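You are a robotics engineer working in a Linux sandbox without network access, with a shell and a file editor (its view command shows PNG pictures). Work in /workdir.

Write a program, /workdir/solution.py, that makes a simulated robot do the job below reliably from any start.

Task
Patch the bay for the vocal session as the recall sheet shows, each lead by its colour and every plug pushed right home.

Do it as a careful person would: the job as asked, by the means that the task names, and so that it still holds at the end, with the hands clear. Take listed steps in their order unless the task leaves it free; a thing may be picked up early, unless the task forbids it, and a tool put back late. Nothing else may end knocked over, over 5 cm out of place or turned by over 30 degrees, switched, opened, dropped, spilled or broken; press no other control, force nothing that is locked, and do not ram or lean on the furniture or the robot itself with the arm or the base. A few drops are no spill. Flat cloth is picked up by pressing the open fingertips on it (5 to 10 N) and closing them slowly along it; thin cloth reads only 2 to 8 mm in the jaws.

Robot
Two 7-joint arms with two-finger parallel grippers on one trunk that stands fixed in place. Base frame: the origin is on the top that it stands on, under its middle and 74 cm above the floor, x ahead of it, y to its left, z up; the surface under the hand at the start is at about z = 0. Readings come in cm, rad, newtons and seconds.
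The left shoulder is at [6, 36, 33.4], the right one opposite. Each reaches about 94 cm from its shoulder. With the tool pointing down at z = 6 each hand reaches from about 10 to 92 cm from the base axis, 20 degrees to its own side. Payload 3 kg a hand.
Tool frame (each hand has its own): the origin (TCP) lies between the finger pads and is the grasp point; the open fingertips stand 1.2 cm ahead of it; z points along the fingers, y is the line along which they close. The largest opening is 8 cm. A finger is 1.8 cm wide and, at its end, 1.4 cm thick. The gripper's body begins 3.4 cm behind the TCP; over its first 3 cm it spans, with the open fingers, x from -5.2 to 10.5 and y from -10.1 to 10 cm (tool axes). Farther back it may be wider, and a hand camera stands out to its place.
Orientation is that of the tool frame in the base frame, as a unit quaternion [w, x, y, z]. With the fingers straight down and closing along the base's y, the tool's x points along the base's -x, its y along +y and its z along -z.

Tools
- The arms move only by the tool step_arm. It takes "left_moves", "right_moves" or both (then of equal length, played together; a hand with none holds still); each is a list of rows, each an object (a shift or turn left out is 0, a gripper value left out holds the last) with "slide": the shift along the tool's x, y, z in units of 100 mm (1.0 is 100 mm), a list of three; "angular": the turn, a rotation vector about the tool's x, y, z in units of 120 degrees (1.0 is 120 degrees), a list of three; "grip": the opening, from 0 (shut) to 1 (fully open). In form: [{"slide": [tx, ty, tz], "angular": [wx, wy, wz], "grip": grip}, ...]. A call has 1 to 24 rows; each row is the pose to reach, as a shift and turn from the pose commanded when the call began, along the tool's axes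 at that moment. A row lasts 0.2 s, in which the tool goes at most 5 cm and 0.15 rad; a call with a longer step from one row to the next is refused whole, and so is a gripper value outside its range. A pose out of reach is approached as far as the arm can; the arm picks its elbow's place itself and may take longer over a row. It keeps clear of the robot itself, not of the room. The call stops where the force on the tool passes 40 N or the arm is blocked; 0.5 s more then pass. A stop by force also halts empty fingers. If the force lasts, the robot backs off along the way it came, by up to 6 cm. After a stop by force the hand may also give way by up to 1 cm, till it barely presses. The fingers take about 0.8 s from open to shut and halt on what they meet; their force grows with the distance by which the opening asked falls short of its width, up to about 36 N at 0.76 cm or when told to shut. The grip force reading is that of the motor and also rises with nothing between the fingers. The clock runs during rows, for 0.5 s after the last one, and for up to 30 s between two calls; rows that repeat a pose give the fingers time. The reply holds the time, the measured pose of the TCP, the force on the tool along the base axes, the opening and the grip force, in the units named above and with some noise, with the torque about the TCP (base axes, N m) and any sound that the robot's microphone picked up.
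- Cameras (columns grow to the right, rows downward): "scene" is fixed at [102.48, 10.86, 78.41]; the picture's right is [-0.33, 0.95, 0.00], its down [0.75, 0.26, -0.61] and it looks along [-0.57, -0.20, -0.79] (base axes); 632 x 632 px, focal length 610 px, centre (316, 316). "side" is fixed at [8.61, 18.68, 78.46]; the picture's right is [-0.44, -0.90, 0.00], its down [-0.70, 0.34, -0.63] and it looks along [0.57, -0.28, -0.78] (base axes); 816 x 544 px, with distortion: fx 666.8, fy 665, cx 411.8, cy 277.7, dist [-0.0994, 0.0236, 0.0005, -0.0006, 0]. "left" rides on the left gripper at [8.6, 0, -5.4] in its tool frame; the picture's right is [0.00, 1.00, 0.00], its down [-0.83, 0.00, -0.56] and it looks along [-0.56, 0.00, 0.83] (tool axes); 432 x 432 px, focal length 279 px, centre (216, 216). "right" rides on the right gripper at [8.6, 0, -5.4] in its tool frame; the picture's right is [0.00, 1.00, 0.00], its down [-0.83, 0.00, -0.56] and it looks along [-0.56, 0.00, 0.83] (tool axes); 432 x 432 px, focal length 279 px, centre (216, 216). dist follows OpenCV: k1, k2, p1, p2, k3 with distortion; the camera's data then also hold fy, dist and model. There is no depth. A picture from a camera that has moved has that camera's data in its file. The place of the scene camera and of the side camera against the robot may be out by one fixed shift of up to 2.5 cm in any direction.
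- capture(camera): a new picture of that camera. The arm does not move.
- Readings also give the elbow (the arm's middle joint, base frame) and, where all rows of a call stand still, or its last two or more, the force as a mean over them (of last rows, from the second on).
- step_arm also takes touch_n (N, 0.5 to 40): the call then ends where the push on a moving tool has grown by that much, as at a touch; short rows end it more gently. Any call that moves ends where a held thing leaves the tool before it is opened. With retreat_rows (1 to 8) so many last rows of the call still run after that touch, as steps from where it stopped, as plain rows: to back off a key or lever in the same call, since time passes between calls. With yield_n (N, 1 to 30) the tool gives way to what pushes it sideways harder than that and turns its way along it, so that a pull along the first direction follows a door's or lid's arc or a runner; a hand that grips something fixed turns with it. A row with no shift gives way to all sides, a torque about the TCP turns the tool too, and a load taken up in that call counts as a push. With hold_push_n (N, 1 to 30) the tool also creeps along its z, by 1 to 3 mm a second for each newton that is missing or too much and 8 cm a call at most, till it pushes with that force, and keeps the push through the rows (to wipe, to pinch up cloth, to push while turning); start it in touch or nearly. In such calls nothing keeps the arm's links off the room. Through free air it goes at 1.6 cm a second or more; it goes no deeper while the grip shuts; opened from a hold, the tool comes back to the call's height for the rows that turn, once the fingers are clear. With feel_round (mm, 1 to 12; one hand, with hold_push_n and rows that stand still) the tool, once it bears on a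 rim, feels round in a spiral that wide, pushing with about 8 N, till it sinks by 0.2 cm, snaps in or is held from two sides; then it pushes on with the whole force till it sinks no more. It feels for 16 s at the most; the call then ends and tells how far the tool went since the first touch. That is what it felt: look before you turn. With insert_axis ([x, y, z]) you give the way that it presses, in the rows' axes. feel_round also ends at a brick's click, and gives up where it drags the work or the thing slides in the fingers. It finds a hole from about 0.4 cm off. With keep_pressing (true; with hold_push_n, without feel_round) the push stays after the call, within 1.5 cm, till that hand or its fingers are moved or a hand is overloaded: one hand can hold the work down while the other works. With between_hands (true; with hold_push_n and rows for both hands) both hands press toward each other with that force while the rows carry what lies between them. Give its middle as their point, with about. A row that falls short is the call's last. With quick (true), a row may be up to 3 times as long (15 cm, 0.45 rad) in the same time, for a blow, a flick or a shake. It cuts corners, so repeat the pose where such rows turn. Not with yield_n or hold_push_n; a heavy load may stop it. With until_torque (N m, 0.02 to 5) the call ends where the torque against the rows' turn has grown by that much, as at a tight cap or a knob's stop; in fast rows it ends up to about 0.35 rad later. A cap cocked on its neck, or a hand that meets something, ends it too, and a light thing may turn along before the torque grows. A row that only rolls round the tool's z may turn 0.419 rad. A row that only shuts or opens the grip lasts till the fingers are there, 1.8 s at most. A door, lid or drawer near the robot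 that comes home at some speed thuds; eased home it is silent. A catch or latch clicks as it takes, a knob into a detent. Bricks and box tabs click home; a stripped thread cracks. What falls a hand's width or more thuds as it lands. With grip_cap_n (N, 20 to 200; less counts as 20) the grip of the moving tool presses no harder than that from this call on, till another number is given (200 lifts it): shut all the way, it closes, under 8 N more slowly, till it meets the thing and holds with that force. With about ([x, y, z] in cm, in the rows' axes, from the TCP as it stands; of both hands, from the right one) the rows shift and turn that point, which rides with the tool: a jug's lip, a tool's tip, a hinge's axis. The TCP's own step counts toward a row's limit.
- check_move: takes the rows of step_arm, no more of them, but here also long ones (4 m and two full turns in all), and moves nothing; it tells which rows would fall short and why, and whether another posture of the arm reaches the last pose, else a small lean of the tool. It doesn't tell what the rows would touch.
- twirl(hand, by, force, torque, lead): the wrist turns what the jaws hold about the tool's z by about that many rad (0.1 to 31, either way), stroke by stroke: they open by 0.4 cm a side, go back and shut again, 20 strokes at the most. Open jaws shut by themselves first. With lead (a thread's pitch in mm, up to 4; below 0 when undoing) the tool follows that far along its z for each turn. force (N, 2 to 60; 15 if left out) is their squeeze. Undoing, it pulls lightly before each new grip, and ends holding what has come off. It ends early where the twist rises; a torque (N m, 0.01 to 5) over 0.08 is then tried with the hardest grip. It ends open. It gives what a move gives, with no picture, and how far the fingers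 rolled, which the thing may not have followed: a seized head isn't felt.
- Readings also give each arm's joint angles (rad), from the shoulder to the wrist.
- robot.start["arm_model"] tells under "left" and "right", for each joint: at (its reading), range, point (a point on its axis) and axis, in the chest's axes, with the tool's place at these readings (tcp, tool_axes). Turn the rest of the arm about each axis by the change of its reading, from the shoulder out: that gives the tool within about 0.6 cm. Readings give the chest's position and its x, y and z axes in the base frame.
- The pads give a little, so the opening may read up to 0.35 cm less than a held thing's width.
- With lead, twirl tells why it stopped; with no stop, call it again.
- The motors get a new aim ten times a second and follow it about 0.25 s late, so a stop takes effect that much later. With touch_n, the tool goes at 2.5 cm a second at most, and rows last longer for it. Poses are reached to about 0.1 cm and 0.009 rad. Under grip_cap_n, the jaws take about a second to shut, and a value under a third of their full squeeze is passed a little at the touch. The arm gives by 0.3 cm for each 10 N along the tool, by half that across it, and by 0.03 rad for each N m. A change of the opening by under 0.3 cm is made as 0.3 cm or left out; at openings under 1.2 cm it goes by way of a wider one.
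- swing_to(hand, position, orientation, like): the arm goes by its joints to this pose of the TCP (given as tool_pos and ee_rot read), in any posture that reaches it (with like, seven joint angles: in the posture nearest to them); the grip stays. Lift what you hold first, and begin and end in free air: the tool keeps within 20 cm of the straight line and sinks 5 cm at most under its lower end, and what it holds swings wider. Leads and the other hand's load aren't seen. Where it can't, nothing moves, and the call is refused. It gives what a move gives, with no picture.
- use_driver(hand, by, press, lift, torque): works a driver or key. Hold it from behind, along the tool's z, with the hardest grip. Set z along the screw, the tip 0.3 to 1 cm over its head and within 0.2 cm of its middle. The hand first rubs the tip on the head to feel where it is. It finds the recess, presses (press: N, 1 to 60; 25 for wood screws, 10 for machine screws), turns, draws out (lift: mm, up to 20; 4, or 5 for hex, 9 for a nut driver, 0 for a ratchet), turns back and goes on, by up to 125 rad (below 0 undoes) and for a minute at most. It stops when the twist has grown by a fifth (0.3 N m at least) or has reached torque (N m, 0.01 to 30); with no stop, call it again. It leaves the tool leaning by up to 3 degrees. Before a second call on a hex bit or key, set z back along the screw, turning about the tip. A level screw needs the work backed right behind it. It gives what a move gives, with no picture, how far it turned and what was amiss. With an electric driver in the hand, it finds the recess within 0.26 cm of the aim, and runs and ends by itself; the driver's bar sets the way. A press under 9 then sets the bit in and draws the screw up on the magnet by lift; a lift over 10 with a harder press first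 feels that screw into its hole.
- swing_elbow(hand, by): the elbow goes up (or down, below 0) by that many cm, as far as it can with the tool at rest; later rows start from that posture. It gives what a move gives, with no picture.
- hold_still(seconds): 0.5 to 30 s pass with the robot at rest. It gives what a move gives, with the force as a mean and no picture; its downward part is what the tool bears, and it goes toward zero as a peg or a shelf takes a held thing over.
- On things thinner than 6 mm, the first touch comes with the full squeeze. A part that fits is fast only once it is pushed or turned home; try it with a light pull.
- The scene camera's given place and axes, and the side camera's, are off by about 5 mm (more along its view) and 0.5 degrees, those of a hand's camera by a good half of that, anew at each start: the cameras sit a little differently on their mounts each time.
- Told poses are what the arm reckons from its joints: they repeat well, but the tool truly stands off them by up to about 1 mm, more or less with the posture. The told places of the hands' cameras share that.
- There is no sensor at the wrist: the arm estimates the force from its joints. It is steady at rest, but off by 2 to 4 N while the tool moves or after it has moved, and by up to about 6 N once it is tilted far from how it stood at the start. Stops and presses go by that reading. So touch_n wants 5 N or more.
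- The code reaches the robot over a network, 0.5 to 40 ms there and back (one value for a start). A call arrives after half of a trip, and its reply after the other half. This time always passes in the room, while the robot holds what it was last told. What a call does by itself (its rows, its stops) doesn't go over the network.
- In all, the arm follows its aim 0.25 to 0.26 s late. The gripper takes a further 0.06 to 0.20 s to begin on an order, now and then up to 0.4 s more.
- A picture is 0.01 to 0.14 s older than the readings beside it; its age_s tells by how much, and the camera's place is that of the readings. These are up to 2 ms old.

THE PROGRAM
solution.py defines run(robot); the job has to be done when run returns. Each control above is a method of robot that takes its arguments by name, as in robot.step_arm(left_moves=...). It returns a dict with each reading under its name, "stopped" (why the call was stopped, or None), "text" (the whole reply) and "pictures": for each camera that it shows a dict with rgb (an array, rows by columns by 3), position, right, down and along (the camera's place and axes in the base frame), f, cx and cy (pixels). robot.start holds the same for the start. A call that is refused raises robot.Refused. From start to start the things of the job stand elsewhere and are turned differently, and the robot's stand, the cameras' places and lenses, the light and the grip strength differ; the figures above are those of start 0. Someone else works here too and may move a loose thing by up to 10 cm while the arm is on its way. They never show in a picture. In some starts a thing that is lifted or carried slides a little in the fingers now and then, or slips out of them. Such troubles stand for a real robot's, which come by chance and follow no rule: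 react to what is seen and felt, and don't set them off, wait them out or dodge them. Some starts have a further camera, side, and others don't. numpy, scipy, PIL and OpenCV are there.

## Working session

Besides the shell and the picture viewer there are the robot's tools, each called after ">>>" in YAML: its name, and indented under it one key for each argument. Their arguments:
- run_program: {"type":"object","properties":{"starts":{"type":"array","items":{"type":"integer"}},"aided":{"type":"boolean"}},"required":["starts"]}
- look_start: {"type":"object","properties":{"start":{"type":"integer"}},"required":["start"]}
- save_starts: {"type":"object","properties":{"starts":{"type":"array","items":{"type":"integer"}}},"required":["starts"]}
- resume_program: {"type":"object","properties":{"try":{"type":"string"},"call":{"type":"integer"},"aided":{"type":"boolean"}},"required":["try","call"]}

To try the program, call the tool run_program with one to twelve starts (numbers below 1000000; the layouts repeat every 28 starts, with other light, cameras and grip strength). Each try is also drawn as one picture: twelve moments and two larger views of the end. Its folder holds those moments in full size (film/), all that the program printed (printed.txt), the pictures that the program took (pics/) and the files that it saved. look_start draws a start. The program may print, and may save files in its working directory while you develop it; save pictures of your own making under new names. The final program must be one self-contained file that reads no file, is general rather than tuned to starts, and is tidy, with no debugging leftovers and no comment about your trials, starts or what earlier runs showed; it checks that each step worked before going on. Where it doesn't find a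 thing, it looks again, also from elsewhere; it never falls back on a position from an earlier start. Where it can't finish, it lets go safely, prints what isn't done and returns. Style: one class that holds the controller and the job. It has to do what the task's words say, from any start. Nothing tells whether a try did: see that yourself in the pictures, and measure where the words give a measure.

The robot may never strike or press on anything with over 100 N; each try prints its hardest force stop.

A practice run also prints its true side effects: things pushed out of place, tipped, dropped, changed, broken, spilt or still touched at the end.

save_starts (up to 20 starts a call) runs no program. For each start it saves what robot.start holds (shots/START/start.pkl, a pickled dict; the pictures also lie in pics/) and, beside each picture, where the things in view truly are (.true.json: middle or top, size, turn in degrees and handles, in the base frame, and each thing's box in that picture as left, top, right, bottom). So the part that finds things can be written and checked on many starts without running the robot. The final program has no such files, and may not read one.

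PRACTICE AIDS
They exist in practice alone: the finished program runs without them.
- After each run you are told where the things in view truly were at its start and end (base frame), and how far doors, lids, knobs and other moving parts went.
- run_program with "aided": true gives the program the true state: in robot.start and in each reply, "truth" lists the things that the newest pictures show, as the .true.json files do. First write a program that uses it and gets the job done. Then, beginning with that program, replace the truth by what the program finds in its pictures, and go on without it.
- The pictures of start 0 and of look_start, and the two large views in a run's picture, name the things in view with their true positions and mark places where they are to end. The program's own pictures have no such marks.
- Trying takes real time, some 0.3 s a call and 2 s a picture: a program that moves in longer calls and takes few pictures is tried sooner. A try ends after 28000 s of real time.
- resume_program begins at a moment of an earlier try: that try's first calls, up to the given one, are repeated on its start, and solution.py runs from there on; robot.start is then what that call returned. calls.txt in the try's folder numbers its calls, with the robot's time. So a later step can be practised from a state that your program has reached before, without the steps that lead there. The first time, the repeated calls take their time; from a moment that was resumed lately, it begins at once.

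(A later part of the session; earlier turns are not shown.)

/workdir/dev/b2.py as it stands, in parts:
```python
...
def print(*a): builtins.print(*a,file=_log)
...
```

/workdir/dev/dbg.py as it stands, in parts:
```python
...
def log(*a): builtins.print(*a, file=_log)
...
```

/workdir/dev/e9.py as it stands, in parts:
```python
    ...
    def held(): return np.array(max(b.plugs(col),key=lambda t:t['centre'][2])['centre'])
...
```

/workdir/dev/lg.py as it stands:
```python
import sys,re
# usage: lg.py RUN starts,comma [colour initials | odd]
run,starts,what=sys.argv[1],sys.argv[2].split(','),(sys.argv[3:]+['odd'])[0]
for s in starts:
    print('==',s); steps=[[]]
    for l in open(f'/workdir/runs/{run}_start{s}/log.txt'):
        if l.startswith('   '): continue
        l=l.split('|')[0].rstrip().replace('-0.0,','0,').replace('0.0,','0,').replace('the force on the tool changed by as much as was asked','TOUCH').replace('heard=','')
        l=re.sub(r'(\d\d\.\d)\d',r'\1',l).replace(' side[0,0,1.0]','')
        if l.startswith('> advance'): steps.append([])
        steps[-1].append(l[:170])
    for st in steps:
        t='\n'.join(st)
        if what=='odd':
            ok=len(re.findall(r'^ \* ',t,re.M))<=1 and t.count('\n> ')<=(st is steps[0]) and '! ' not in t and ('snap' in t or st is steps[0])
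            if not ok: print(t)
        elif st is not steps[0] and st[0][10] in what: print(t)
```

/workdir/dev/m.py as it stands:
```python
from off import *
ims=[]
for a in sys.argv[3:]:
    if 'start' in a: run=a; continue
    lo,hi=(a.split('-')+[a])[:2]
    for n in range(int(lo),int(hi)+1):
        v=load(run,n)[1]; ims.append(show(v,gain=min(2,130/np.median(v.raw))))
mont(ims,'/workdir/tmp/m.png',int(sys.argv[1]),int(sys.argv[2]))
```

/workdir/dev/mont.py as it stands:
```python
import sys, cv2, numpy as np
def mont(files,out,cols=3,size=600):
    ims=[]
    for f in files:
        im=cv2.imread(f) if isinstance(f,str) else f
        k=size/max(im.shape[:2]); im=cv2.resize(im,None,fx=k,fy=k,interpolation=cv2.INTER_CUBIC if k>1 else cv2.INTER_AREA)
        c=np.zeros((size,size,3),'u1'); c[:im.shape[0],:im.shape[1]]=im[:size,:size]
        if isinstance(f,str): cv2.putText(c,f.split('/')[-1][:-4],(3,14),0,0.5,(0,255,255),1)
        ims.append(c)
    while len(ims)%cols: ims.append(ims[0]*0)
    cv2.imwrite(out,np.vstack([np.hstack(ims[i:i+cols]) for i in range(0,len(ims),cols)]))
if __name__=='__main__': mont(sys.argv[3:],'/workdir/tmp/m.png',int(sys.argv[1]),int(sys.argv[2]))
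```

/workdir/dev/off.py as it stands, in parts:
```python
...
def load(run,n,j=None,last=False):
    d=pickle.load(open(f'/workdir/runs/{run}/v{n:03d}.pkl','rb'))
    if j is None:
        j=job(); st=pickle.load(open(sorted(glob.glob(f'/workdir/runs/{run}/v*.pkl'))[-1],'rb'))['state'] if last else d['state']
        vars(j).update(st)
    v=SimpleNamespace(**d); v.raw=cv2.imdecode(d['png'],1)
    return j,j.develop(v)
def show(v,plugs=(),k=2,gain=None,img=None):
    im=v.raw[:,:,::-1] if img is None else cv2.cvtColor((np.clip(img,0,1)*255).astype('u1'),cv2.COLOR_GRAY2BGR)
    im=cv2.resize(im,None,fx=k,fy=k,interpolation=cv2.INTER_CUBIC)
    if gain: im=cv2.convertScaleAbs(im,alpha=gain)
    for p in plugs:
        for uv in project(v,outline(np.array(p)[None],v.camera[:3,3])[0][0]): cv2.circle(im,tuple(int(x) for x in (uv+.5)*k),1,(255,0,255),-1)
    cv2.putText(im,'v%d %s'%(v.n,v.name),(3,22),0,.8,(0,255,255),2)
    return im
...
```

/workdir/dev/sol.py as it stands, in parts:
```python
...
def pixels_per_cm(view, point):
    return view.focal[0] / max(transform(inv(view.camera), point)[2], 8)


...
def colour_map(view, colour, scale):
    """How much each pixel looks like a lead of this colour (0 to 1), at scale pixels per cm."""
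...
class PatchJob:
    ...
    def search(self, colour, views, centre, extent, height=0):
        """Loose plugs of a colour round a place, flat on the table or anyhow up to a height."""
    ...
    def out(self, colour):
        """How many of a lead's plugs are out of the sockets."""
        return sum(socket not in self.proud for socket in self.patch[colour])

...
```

View /workdir/tmp/m.png

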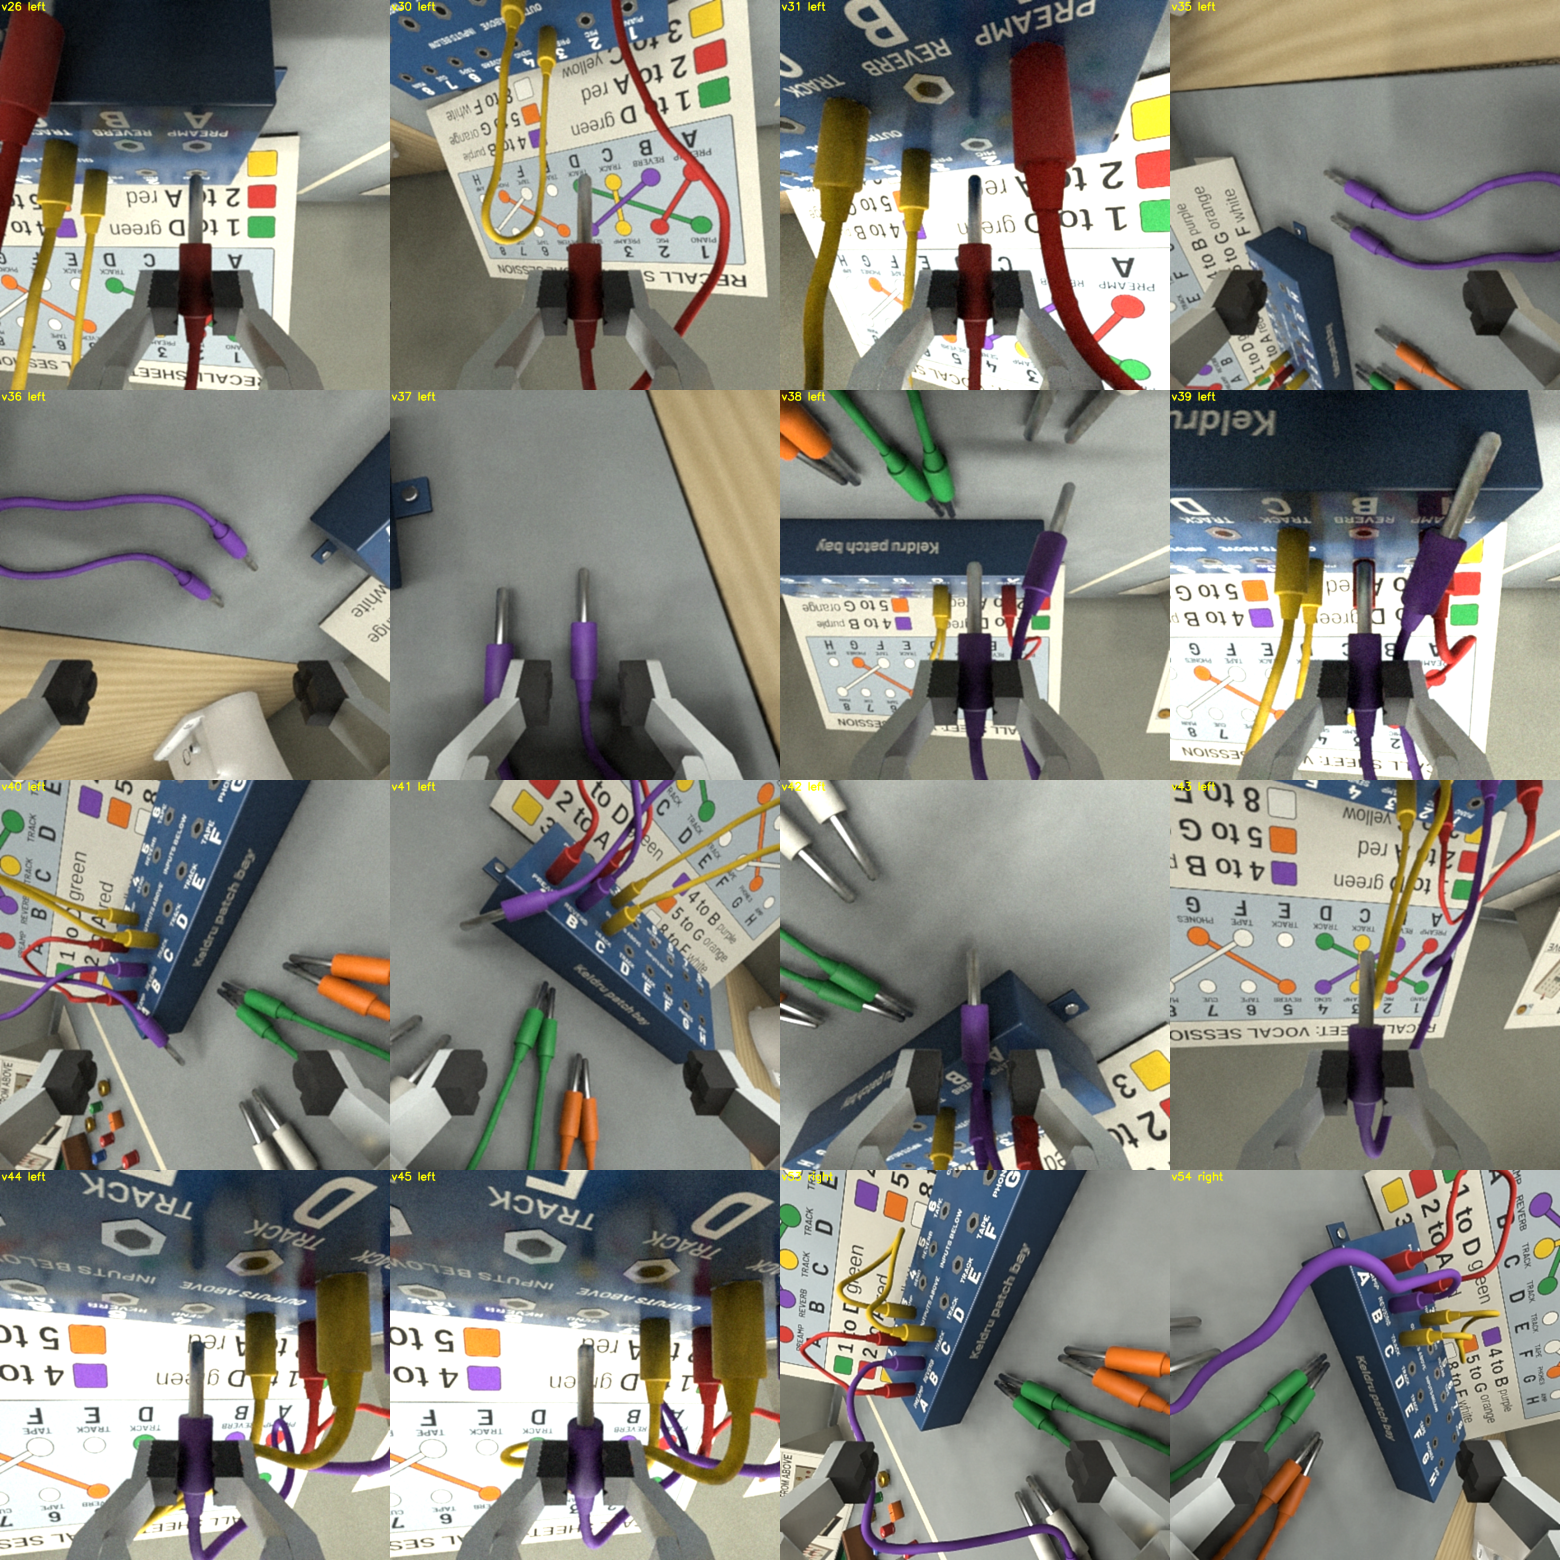

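```bash
cd /workdir/dev; cat > lf.py <<'E'
import sys,re
# usage: lf.py RUN starts [n]: the first n steps that failed (or had a missed socket)
run,starts,n=sys.argv[1],sys.argv[2].split(','),int((sys.argv[3:]+[1])[0])
for s in starts:
    print('==',s); steps=[[]]
    for l in open(f'/workdir/runs/{run}_start{s}/log.txt'):
        if l.startswith('   '): continue
        l=l.split('|')[0].rstrip().replace('-0.0,','0,').replace('the force on the tool changed by as much as was asked','TOUCH').replace('heard=','')
        l=re.sub(r'(\d\d\.\d)\d',r'\1',l).replace(' side[0,0,1.0]','').replace(':0.00','')
        l=re.sub(r'held (v\d+) \S+ ->',r'held \1',l)
        if l.startswith('> advance'): steps.append([])
        steps[-1].append(l[:130])
    bad=[t for t in map('\n'.join,steps) if re.search(r'^! ',t,re.M)]
    print('\n'.join(bad[int((sys.argv[4:]+[0])[0]):n]))
E
python3 lf.py 018 3,4,5,7,23 1; python3 lf.py 018 22 2
```

```text
== 3
> advance green #467 v85
< find ([[58.6,-19.3,2.91],[0.09,-0.24,0.97]]) TRUE 53.5,-23.9,5.4/0 58.7,-19.4,3.3/14
< reach G(l s44 c28/0 at[58.7,-19.4,2.9] side[0.0,1.0,0.2]) (0, 0)
< held v88 p44(0.97,-0.02,2.21) TRUE 53.5,-23.9,5.4/0 63.7,-23.2,21.6/1
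< held v89 p44(0.97,-0.03,2.21) TRUE 53.5,-23.9,5.4/0 62.9,-28.0,9.8/1
< carry S(h-10 c27 staged)
 * #491 st l (62.9,-27.2,9.22) F5 w1.29 sank (-0.09,0.06,-0.19)
 * #493 st l (63.0,-27.2,9.24) F6 w1.30 sank (-0.11,0.14,-0.03)
 * #495 st l (63.0,-27.3,8.56) F7 w1.29 sank (-0.03,0.02,-0.72)
 * #499 st l (63.0,-27.4,8.46) F8 w1.30  (-0.04,0.04,-0.16)
 * #503 st l (63.0,-27.2,8.25) F15 w1.30  (0.08,0.11,-0.06)
 * #505 st l (63.0,-27.3,8.09) F10 w1.98
 * #506 st l (62.9,-27.3,8.07) F10 w1.30
 * #507 st l (63.0,-27.3,8.04) F9 w1.30  (0.08,0.02,-0.03)
!  insert failed: the plug would not go home
> recover  #507 v90
< inspect v96 1:0.82 2 3 4 5 8 A B C D F G TRUE off: g1.4
== 4
> advance red #97 v23
< find ([[37.8,-5.4,0.69],[0.71,0.71,0.0]],[[36.1,-1.86,0.69],[0.98,0.21,-0.0]]) TRUE 38.2,-5.1,0.7/88 36.5,-1.9,0.8/93
< choose_relay G(l s90 c10/6 at[36.1,-1.9,0.7] side[0.0,0.0,1.0]) [[0.0,-1.0,-0.0],[33.5,-14.0,0.69]]
> relay red #104 v25
< reach G(l s90 c10/6 at[36.1,-1.9,0.7] side[0.0,0.0,1.0])
 * #111 st l (37.7,-1.51,2.49) F3 w2.00 FORCE at 40 N
!  relay failed: the fingers met something on the way to the plug
> recover  #111 v26
< inspect v27 3 C TRUE off:
== 5
> advance orange #245 v48
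< find ([[39.5,-14.0,2.9],[-0.16,-0.31,0.94]]) TRUE 39.5,-14.3,3.3/18 44.3,-18.9,5.4/0
< reach G(r s44 c28/0 at[39.5,-14.1,2.9] side[0,1.0,0.3]) (0, 4)
< held v51 p44(0.98,-0.04,2.25) TRUE 54.7,-25.6,21.6/1 44.3,-18.9,5.4/0
< held v52 p45(1.03,-0.04,2.25) TRUE 50.5,-23.2,9.9/1 44.3,-18.9,5.4/0
< carry S(h-120 c28 staged)
 * #272 st r (51.1,-23.8,9.40) F3 w1.24 sank (-0.05,-0.21,-0.85)
 * #274 st r (51.1,-23.4,8.89) F19 w1.27  (0.01,0.19,-0.51)
 * #277 st r (50.9,-23.2,8.71) F10 w1.29
 * #278 st r (50.8,-23.4,8.32) F4 w1.27 sank (-0.12,-0.23,-0.40)
 * #282 st r (51.1,-23.6,8.35) F2 w1.27 sank (0.03,-0.12,-0.11)
 * #286 st r (51.1,-23.6,8.38) F3 w1.27 sank (-0.01,-0.10,-0.04)
 * #290 st r (51.1,-23.6,7.94) F2 w1.29 sank (-0.01,-0.07,-0.48)
!  insert failed: the plug would not go home
> recover  #290 v53
< inspect v59 2 3 4 5:0.52 A B C G TRUE off: o0.7
== 7
> advance white #273 v53
< find ([[61.0,-8.65,0.9],[0.6,0.79,0.14]],[[63.4,-10.3,0.69],[0.22,0.98,0.0]]) TRUE
< choose_relay G(l s70 c24/4 at[61.1,-8.7,0.9] side[-0.4,0.1,0.9]) [[-0.26,-0.97,-0.0],[50.0,-9.01,0.71]]
> relay white #284 v56
< reach G(l s70 c24/4 at[61.1,-8.7,0.9] side[-0.4,0.1,0.9])
< confirm v56 moved [[0.26,0.56,0.03],[0.04,-0.04,0.02]]
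!  relay failed: no plug is in the fingers
> recover  #293 v57
< inspect v61 2 3 4 5 A B C G TRUE off:
== 23
> advance yellow #89 v21
< find ([[57.1,-14.4,2.76],[-0.05,-0.19,0.98]]) TRUE 57.2,-14.5,3.3/12 56.6,-23.1,5.4/0
< reach G(l s44 c3/0 at[57.2,-14.5,2.8] side[0,1.0,0.2]) (1, 2)
< held v24 p45(1.03,0.00,2.35) TRUE 56.7,-13.5,21.4/11 56.6,-23.1,5.4/0
< held v25 p45(1.05,0.00,2.36) TRUE 56.7,-18.4,9.7/10 56.6,-23.1,5.4/0
< carry S(h0 c0)
 * #116 st l (57.0,-18.4,9.67) F7 w1.25  (0.37,-0.44,-0.74)
 * #117 st l (56.5,-18.1,9.75) F9 w1.25
 * #118 st l (56.5,-18.1,9.14) F10 w1.26  (0.00,-0.05,-0.61)
 * #122 st l (56.7,-18.6,8.85) F9 w1.30  (-0.02,-0.32,-0.02)
 * #126 st l (56.3,-18.6,8.59) F10 w1.28  (-0.04,-0.37,-0.08)
 * #130 st l (56.3,-18.7,6.58) F4 w1.28 sank (-0.12,-0.46,-1.96)
 * #134 st l (56.9,-18.4,6.55) F5 w0.00 sank (0.23,-0.11,-1.21)
!  insert failed: no plug is in the fingers
> recover  #134 v26
< inspect v27 3 TRUE off: y0.1
== 22
> advance red #104 v23
< find ([[28.6,-19.7,0.69],[0.32,0.95,-0.0]],[[32.4,-20.9,0.69],[0.33,0.95,-0.0]]) TRUE 32.6,-20.6,0.7/90 28.8,-19.3,0.7/90
< choose_relay G(l s110 c12/0 at[28.7,-19.7,0.7] side[0.0,0.0,1.0]) [[-0.5,-0.87,-0.0],[26.0,-3.0,0.71]]
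> relay red #112 v25
< reach G(l s110 c12/0 at[28.7,-19.7,0.7] side[0.0,0.0,1.0])
!  reach failed: no free way for the arm
> recover  #115 v25
< inspect v26 3 C TRUE off:
> advance purple #235 v45
< find ([[54.4,-14.2,3.04],[-0.12,-0.28,0.95]]) TRUE 54.4,-14.3,3.3/17 59.7,-18.9,5.4/0
< reach G(l s44 c6/0 at[54.5,-14.2,3.0] side[0,1.0,0.3]) (0, 3)
< held v48 p43(0.96,-0.02,2.25) TRUE 51.1,-18.8,21.6/1 59.7,-18.9,5.4/0
< held v49 p43(0.95,-0.02,2.27) TRUE 53.6,-23.1,9.8/0 59.7,-18.9,5.4/0
< carry S(h30 c4)
 * #260 st l (53.0,-22.4,7.75) F2 w1.29 sank (-0.06,0.03,-1.59)
 * #264 st l (53.0,-22.5,7.90) F2 w1.29 sank (-0.08,0.02,-0.07)
 * #268 st l (53.1,-22.6,7.80) F2 w1.33 sank (0.00,-0.02,-0.04)
 * #272 st l (53.1,-22.6,7.81) F3 w1.33 sank (-0.06,-0.01,-0.03)
 * #276 st l (53.1,-22.7,7.81) F2 w1.33 sank (-0.06,-0.02,-0.03)
 * #280 st l (53.1,-22.6,7.83) F1 w1.33 sank (-0.04,-0.02,-0.04)
!  insert failed: the plug would not go home
> recover  #280 v50
< inspect v56 2 3 4:0.56 A B C TRUE off: p0.5
```

```bash
cd /workdir/dev; python3 m.py 4 390 018_start23 22-25 018_start22 49-52 018_start3 88-91 018_start7 54 56 018_start4 24 25; python3 lg.py 018 22 y | cut -c1-130| head -22; grep -A8 "reach G(l s44 c3/0 at.57.2" ../runs/018_start23/log.txt | cut -c1-100
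```

```text
== 22
> advance yellow #42 v13
< find ([[79.9,-6.46,0.69],[-0.07,1.0,-0.0]],[[75.9,-6.64,0.69],[-0.06,1.0,-0.0]]) TRUE 79.9,-6.1,0.7/90 75.9,-6.3,0.7/90
< choose_relay G(r s90 c9/0 at[76.0,-6.6,0.7]) [[0.5,-0.87,-0.0],[74.0,-8.94,0.71]]
< reach G(l s44 c16/0 at[76.0,-6.6,0.7]) (1, 2)
< held v16 p44(0.94,0.00,2.25) -> p44(0.96,-0.01,2.26) TRUE 53.8,-8.2,3.2/22 56.6,-6.9,9.8/1
< held v17 p44(0.96,-0.01,2.26) -> p44(0.97,-0.00,2.26) TRUE 51.9,-14.5,3.3/16 56.7,-18.8,9.8/0
< carry S(h0 c0)
 * #68 st l (56.6,-18.1,7.32) F3 w1.25 sank (0.01,0.01,-1.90) snap
> advance yellow #70 v18
< find ([[52.0,-14.0,3.03],[-0.17,-0.34,0.92]]) TRUE 52.0,-14.2,3.2/19 56.6,-18.9,5.4/0
< reach G(r s44 c13/0 at[52.1,-14.0,3.0] side[-0.1,0.9,0.3]) (0, 2)
< held v21 p44(1.00,-0.00,2.15) -> p44(1.01,0.03,2.17) TRUE 53.5,-26.9,21.6/3 56.6,-18.9,5.4/0
< held v22 p44(1.01,0.03,2.17) -> p44(1.01,0.00,2.19) TRUE 56.8,-23.1,9.8/3 56.6,-18.9,5.4/0
< carry S(h140 c7 staged)
 * #98 st r (56.1,-23.7,8.36) F1 w1.29 sank (-0.02,-0.03,-1.78)
 * #102 st r (56.2,-23.6,7.20) F3 w1.29 sank (-0.05,0.02,-1.24) snap
< reach G(l s44 c3/0 at[57.2,-14.5,2.8] side[-0.0,1.0,0.2]) (1, 2)
   #98 st l (31.98,44.00,44.98) F2 w2.60   | t158 [-0.2, -0.9, -0.0, 2.5, -0.0, 1.5, -0.3]
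   #99 sw r (48.28,-5.49,31.24) F1 w7.97   | t160 [0.5, 0.3, 0.3, 1.7, -0.4, 1.8, -0.9]
   #100 sw r (31.96,-44.01,44.99) F1 w7.97   | t163 [-0.2, -0.9, -0.0, 2.5, -0.0, 1.5, -0.3]
   #101 sw l (56.97,-5.86,8.60) F1 w2.60   | t166 [-0.0, 0.8, 0.7, 2.0, 0.2, 0.2, -1.3]
   #102 st l (57.00,-11.35,6.23) F2 w2.60   | t168 [0.1, 0.9, 0.6, 1.9, 0.1, 0.2, -1.2]
   view v23 left
   confirm v23 moved [[0.03,-0.04,0.22],[0.0,-0.0,0.0]]
   #105 st l (56.98,-11.35,6.26) F1 w2.00   | t170 [0.1, 0.9, 0.6, 1.9, 0.1, 0.2, -1.2]
```

View /workdir/tmp/m.png

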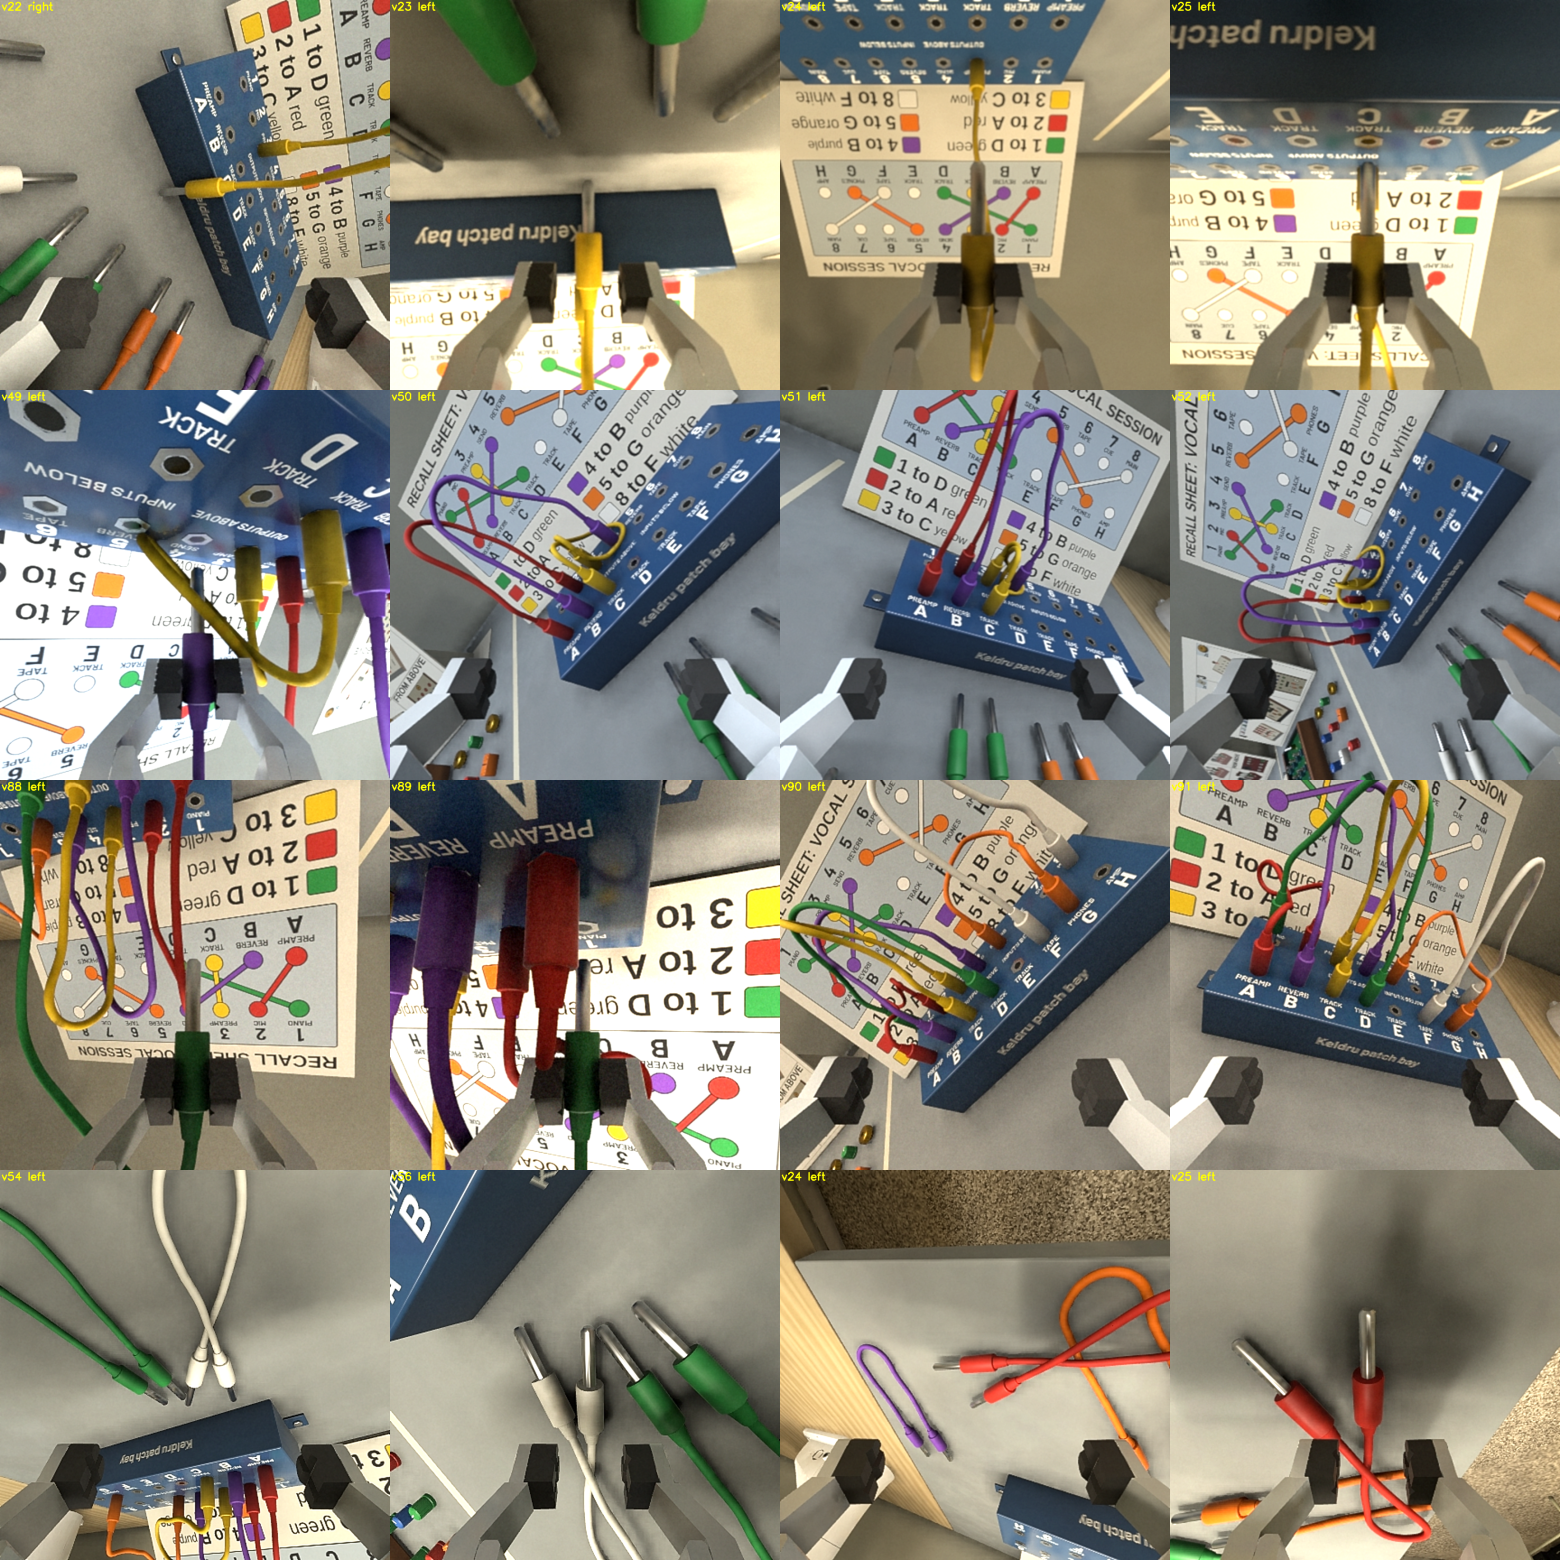

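```bash
cd /workdir/dev; cat > hg.py <<'E'
import sys,re,glob,numpy as np
for d in sorted(sum((glob.glob(f'/workdir/runs/{r}_start*') for r in sys.argv[1:]),[])):
    t=''.join(l for l in open(d+'/log.txt') if not l.startswith('   ')); out=[]; pre={}
    for st in t.split('> advance ')[1:]:
        c=st.split()[0]
        if '> relay' in st: pre[c]=pre.get(c,'')+'R'
        if '> make_room' in st: pre[c]=pre.get(c,'')+'M'
        f=re.findall(r'< find (\(.*?\)) TRUE',st); g=re.search(r'< reach G\((\w) s\d+ c(\d+)/(\d+) at(\[.*?\]).*?\((\d), (\d)\)',st); h=re.findall(r'< held.*TRUE ?(.*)',st)
        if not(f and g and h): continue
        pl=eval(f[-1].replace(')',',)')) if f[-1]!='()' else ()
        if c+'1' in pre and len(pl)==1 and c+'2' not in pre:
            pre[c+'2']=1; out.append(pre[c+'1'][0]+'>%+.0f'%(pl[0][0][0]-pre[c+'1'][1])+('!' if (pl[0][0][0]-pre[c+'1'][1])*pre[c+'1'][2]>0 else '')+' c'+g[2])
        if len(pl)==2 and g[5]=='1':
            at=np.array(eval(g[4])); pl=sorted(np.array(pl),key=lambda p:np.linalg.norm(p[0]-at))
            b=(pl[1][0]-pl[0][0])@np.cross(pl[0][1],[0,0,1])
            pre[c+'1']=('%s%s %s%s/%s %+.1f'%(c[0],pre.get(c,''),g[1],g[2],g[3],b),62.85-3.1*int(g[6]),b)
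    print(d[14:].replace('_start',':'),' | '.join(out))
E
python3 hg.py 017 018
```

```text
017:1 y r10/0 -4.0>+5 c36 | p l9/0 +4.0>-4 c6 | o l18/0 -3.4>+5 c20 | w l10/0 -4.3>+6 c8 | g l8/0 +3.9>-5 c4
017:13 p l11/0 +4.0>-5 c6 | oM r19/0 -4.6>+5 c20 | w l8/0 +3.3>-6 c7
017:15 p r16/0 +4.0>-5 c8 | o l18/0 -3.9>+5 c19 | w l8/0 +3.9>-5 c12 | gM l11/0 +4.7>-5 c6
017:20 p r16/0 +4.0>-5 c8 | o l24/6 -3.0>+5 c20 | w l9/0 -6.5>+5 c7 | gM l9/0 +5.0>-5 c4
017:25 p l11/0 +4.0>-5 c7 | o l18/0 -4.0>+5 c20 | w l11/0 -4.0>+4 c10 | gM l8/0 +4.8>-5 c4
017:3 p l6/0 +4.1>-5 c4 | oM l17/0 -5.2>+5 c17 | gM l18/0 -4.8>+5 c19
017:5 p l12/0 +4.0>-5 c6 | oR l41/0 +6.2>-5 c27 | wM l10/0 -4.7>+3 c11 | g l12/3 -2.8>+5 c7
017:7 y r16/0 -4.0>+5 c36 | p l12/0 +4.1>-5 c6 | o l18/0 -3.9>+5 c20 | wM l11/1 -4.4>-5! c5
018:1 y r10/0 -4.0>+5 c36 | p l11/0 +4.0>-5 c6 | o l18/0 -4.1>+5 c20 | w l10/0 -5.4>+5 c7 | g l8/0 +3.9>-5 c4
018:12 p l11/0 +4.0>-5 c6 | o l17/0 -4.5>+5 c19 | wM l10/0 +4.8>-5 c7 | g l8/0 +3.6>-5 c4
018:13 p l10/0 +4.0>-5 c6 | oM l18/0 -4.6>+5 c20 | w l8/1 +3.1>-6 c6 | gR l20/0 -4.3>+5 c19
018:19 p l12/0 +4.0>-5 c6 | o l26/8 -6.5>+5 c19 | wM l8/0 +4.8>-5 c5 | g l14/5 -2.8>+5 c7
018:22 y l16/0 +4.0>-5 c13 | p l11/0 +3.6>-5 c6 | o l18/0 -3.6>+5 c19 | w l8/0 +4.0>-5 c13 | gM l8/0 +4.8>-4 c4
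018:23 p l9/0 +4.0>-5 c6 | o l18/0 -4.1>+5 c19 | w l8/0 +6.5>-5 c5 | g l8/0 +3.5>-5 c4
018:26 r l33/0 +4.0>-5 c32 | pR l10/0 +4.3>+4! c28 | oM r24/2 -4.0>+5 c21 | w l10/0 +3.5>-6 c10 | gM l30/0 -3.6>+5 c34
018:3 p l14/3 +3.0>-5 c6 | oM l17/0 -4.9>+5 c18 | wM l9/0 +4.7>-5 c5 | gM l20/0 -4.8>+5 c28
018:4 rR l79/8 -3.7>-5! c30 | p r15/0 +4.0>-5 c6 | o l18/0 -4.0>+5 c19 | w r14/0 +5.4>-5 c4 | g l8/0 +4.4>-5 c4
018:5 p l11/0 +4.0>-5 c6 | o l42/0 +6.9>-5 c28 | wM l11/0 -4.8>+5 c7 | g l12/3 -2.9>+5 c6
018:7 y r16/0 -4.0>+5 c36 | p l10/0 +4.1>-5 c6 | o l18/0 -3.9>+5 c19 | wRR l13/3 +4.2>-5 c21 | gM l19/0 -4.8>+4 c20
018:8 y r16/0 -4.0>+5 c35 | p l12/0 +4.0>-5 c6 | o l18/0 -4.0>+5 c18 | w l9/0 +4.0>-5 c5 | g l20/0 -3.4>+4 c20
```

```bash
cd /workdir/dev; f() { python3 lg.py 018 $1 w | sed -E 's/(held v[0-9]+) \S+ ->/\1/; s/:0.00//g' | cut -c1-125; }; f 13 | head -32; f 22 | head -30
```

```text
== 13
> advance white #330 v64
< find ([[68.8,-9.96,0.69],[0.05,1.0,0.0]],[[65.6,-9.64,0.74],[-0.04,0.98,0.17]]) TRUE
< reach G(l s44 c8/1 at[65.7,-9.6,0.7] side[0,-0.2,1.0]) (1, 5)
< held v68 p44(1.03,-0.00,2.34) TRUE
< held v69 p44(0.96,0.00,2.38) TRUE
< carry S(h-5 c2)
 * #360 st l (47.4,-18.6,7.50) F5 w1.29 sank (-0.05,-0.57,-2.76)
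 * #364 st l (47.4,-18.1,6.52) F2 w1.29 FORCE at 40 N  (0.02,0.21,-1.30)
 * #368 st l (47.4,-18.1,7.00) F3 w1.29 sank (-0.02,0.04,-0.84) snap
> advance white #370 v70
< find ([[41.2,-22.7,5.51],[-0.03,-0.94,-0.34]]) TRUE
< choose_relay None None
> replug white #383 v74
< reach G(l s44 c6/4 at[47.4,-19.0,5.2] side[0.1,1.0,0.0]) (1, 5)
 * #393 st l (47.4,-7.04,36.0) F1 w1.25  pop
< held v75 p44(1.14,0.02,2.32) TRUE
< held v76 p45(1.14,0.04,2.33) TRUE
< carry S(h-5 c2)
 * #402 st l (47.4,-18.0,7.37) F2 w1.25 sank (0.03,0.01,-1.93) snap
< inspect v83 2 3 4 5 A B C F G TRUE off:
> advance white #428 v84
< find ([[38.2,-26.2,4.4],[-0.89,0.42,0.15]]) TRUE
< reach G(r s44 c15/0 at[38.3,-26.2,4.4] side[0.2,0.2,1.0]) (0, 7)
!  reach failed: no free way for the arm
> recover  #443 v88
< inspect v94 2 3 4 5 A B C F G TRUE off:
> advance white #469 v95
< find ([[38.2,-26.3,4.42],[-0.89,0.42,0.15]]) TRUE
< reach G(r s44 c15/0 at[38.2,-26.3,4.4] side[0.2,0.2,1.0]) (0, 7)
!  reach failed: no free way for the arm
> recover  #484 v99
== 22
> advance white #504 v86
< find ([[62.6,-2.72,0.78],[0.33,0.93,0.18]],[[66.3,-4.15,0.76],[0.31,0.94,0.13]]) TRUE
< reach G(l s44 c8/0 at[62.6,-2.7,0.8] side[-0.1,-0.2,1.0]) (1, 5)
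< held v90 p45(1.10,0.01,2.31) TRUE
< held v91 p45(1.07,0.01,2.35) TRUE
< carry S(h-5 c3)
 * #535 st l (46.8,-17.9,9.67) F11 w1.25  (-0.56,0.26,-0.65)
 * #537 st l (47.2,-18.8,6.75) F3 w1.29 sank (-0.33,-0.92,-2.87)
!  insert failed: no plug is in the fingers
> recover  #540 v92
< inspect v98 2 3 4 5 A B C G TRUE off:
> advance white #567 v99
> survey  #567 v99
< find ([[42.4,-13.3,3.47],[-0.2,-0.72,0.67]]) TRUE
< reach G(l s44 c13/0 at[42.4,-13.3,3.5] side[0.1,0.7,0.7]) (1, 5)
< held v110 p43(0.84,0.04,2.44) TRUE
< held v111 p43(0.85,0.04,2.44) TRUE
< carry S(h-5 c2)
 * #621 st l (47.9,-18.6,6.57) F3 w1.33 FORCE at 40 N  (0.49,-0.64,-3.57)
!  insert failed: no plug is in the fingers
> recover  #624 v112
< inspect v118 2 3 4 5 A B C G TRUE off:
> advance white #651 v119
> survey  #651 v119
< find ([[81.0,10.1,0.69],[-0.06,-1.0,0.0]]) TRUE
< choose_relay G(l s110 c23/0 at[81.1,10.1,0.7]) [[0.5,-0.87,-0.0],[65.0,-2.95,0.71]]
> relay white #688 v130
< reach G(l s110 c23/0 at[81.1,10.1,0.7])
!  confirm failed: the plug is no longer where it was seen
```

```bash
cd /workdir/dev; cat > w2.py <<'E'
from off import *
ims=[]
for a in sys.argv[1:]:
    if 'start' in a: run=a; continue
    j,v=load(run,int(a)); c=v.camera[:3,3]+v.camera[:3,2]*(v.camera[2,3]-1)/-v.camera[2,2]
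    ims+= [show(v,gain=min(2,130/np.median(v.raw))),show(v,img=colour_map(v,'white',pixels_per_cm(v,c)))]
mont(ims,'/workdir/tmp/m.png',4,390)
E
python3 w2.py 018_start13 64 65 70 71 72 73 018_start22 86 87
```

```text
(no output)
```

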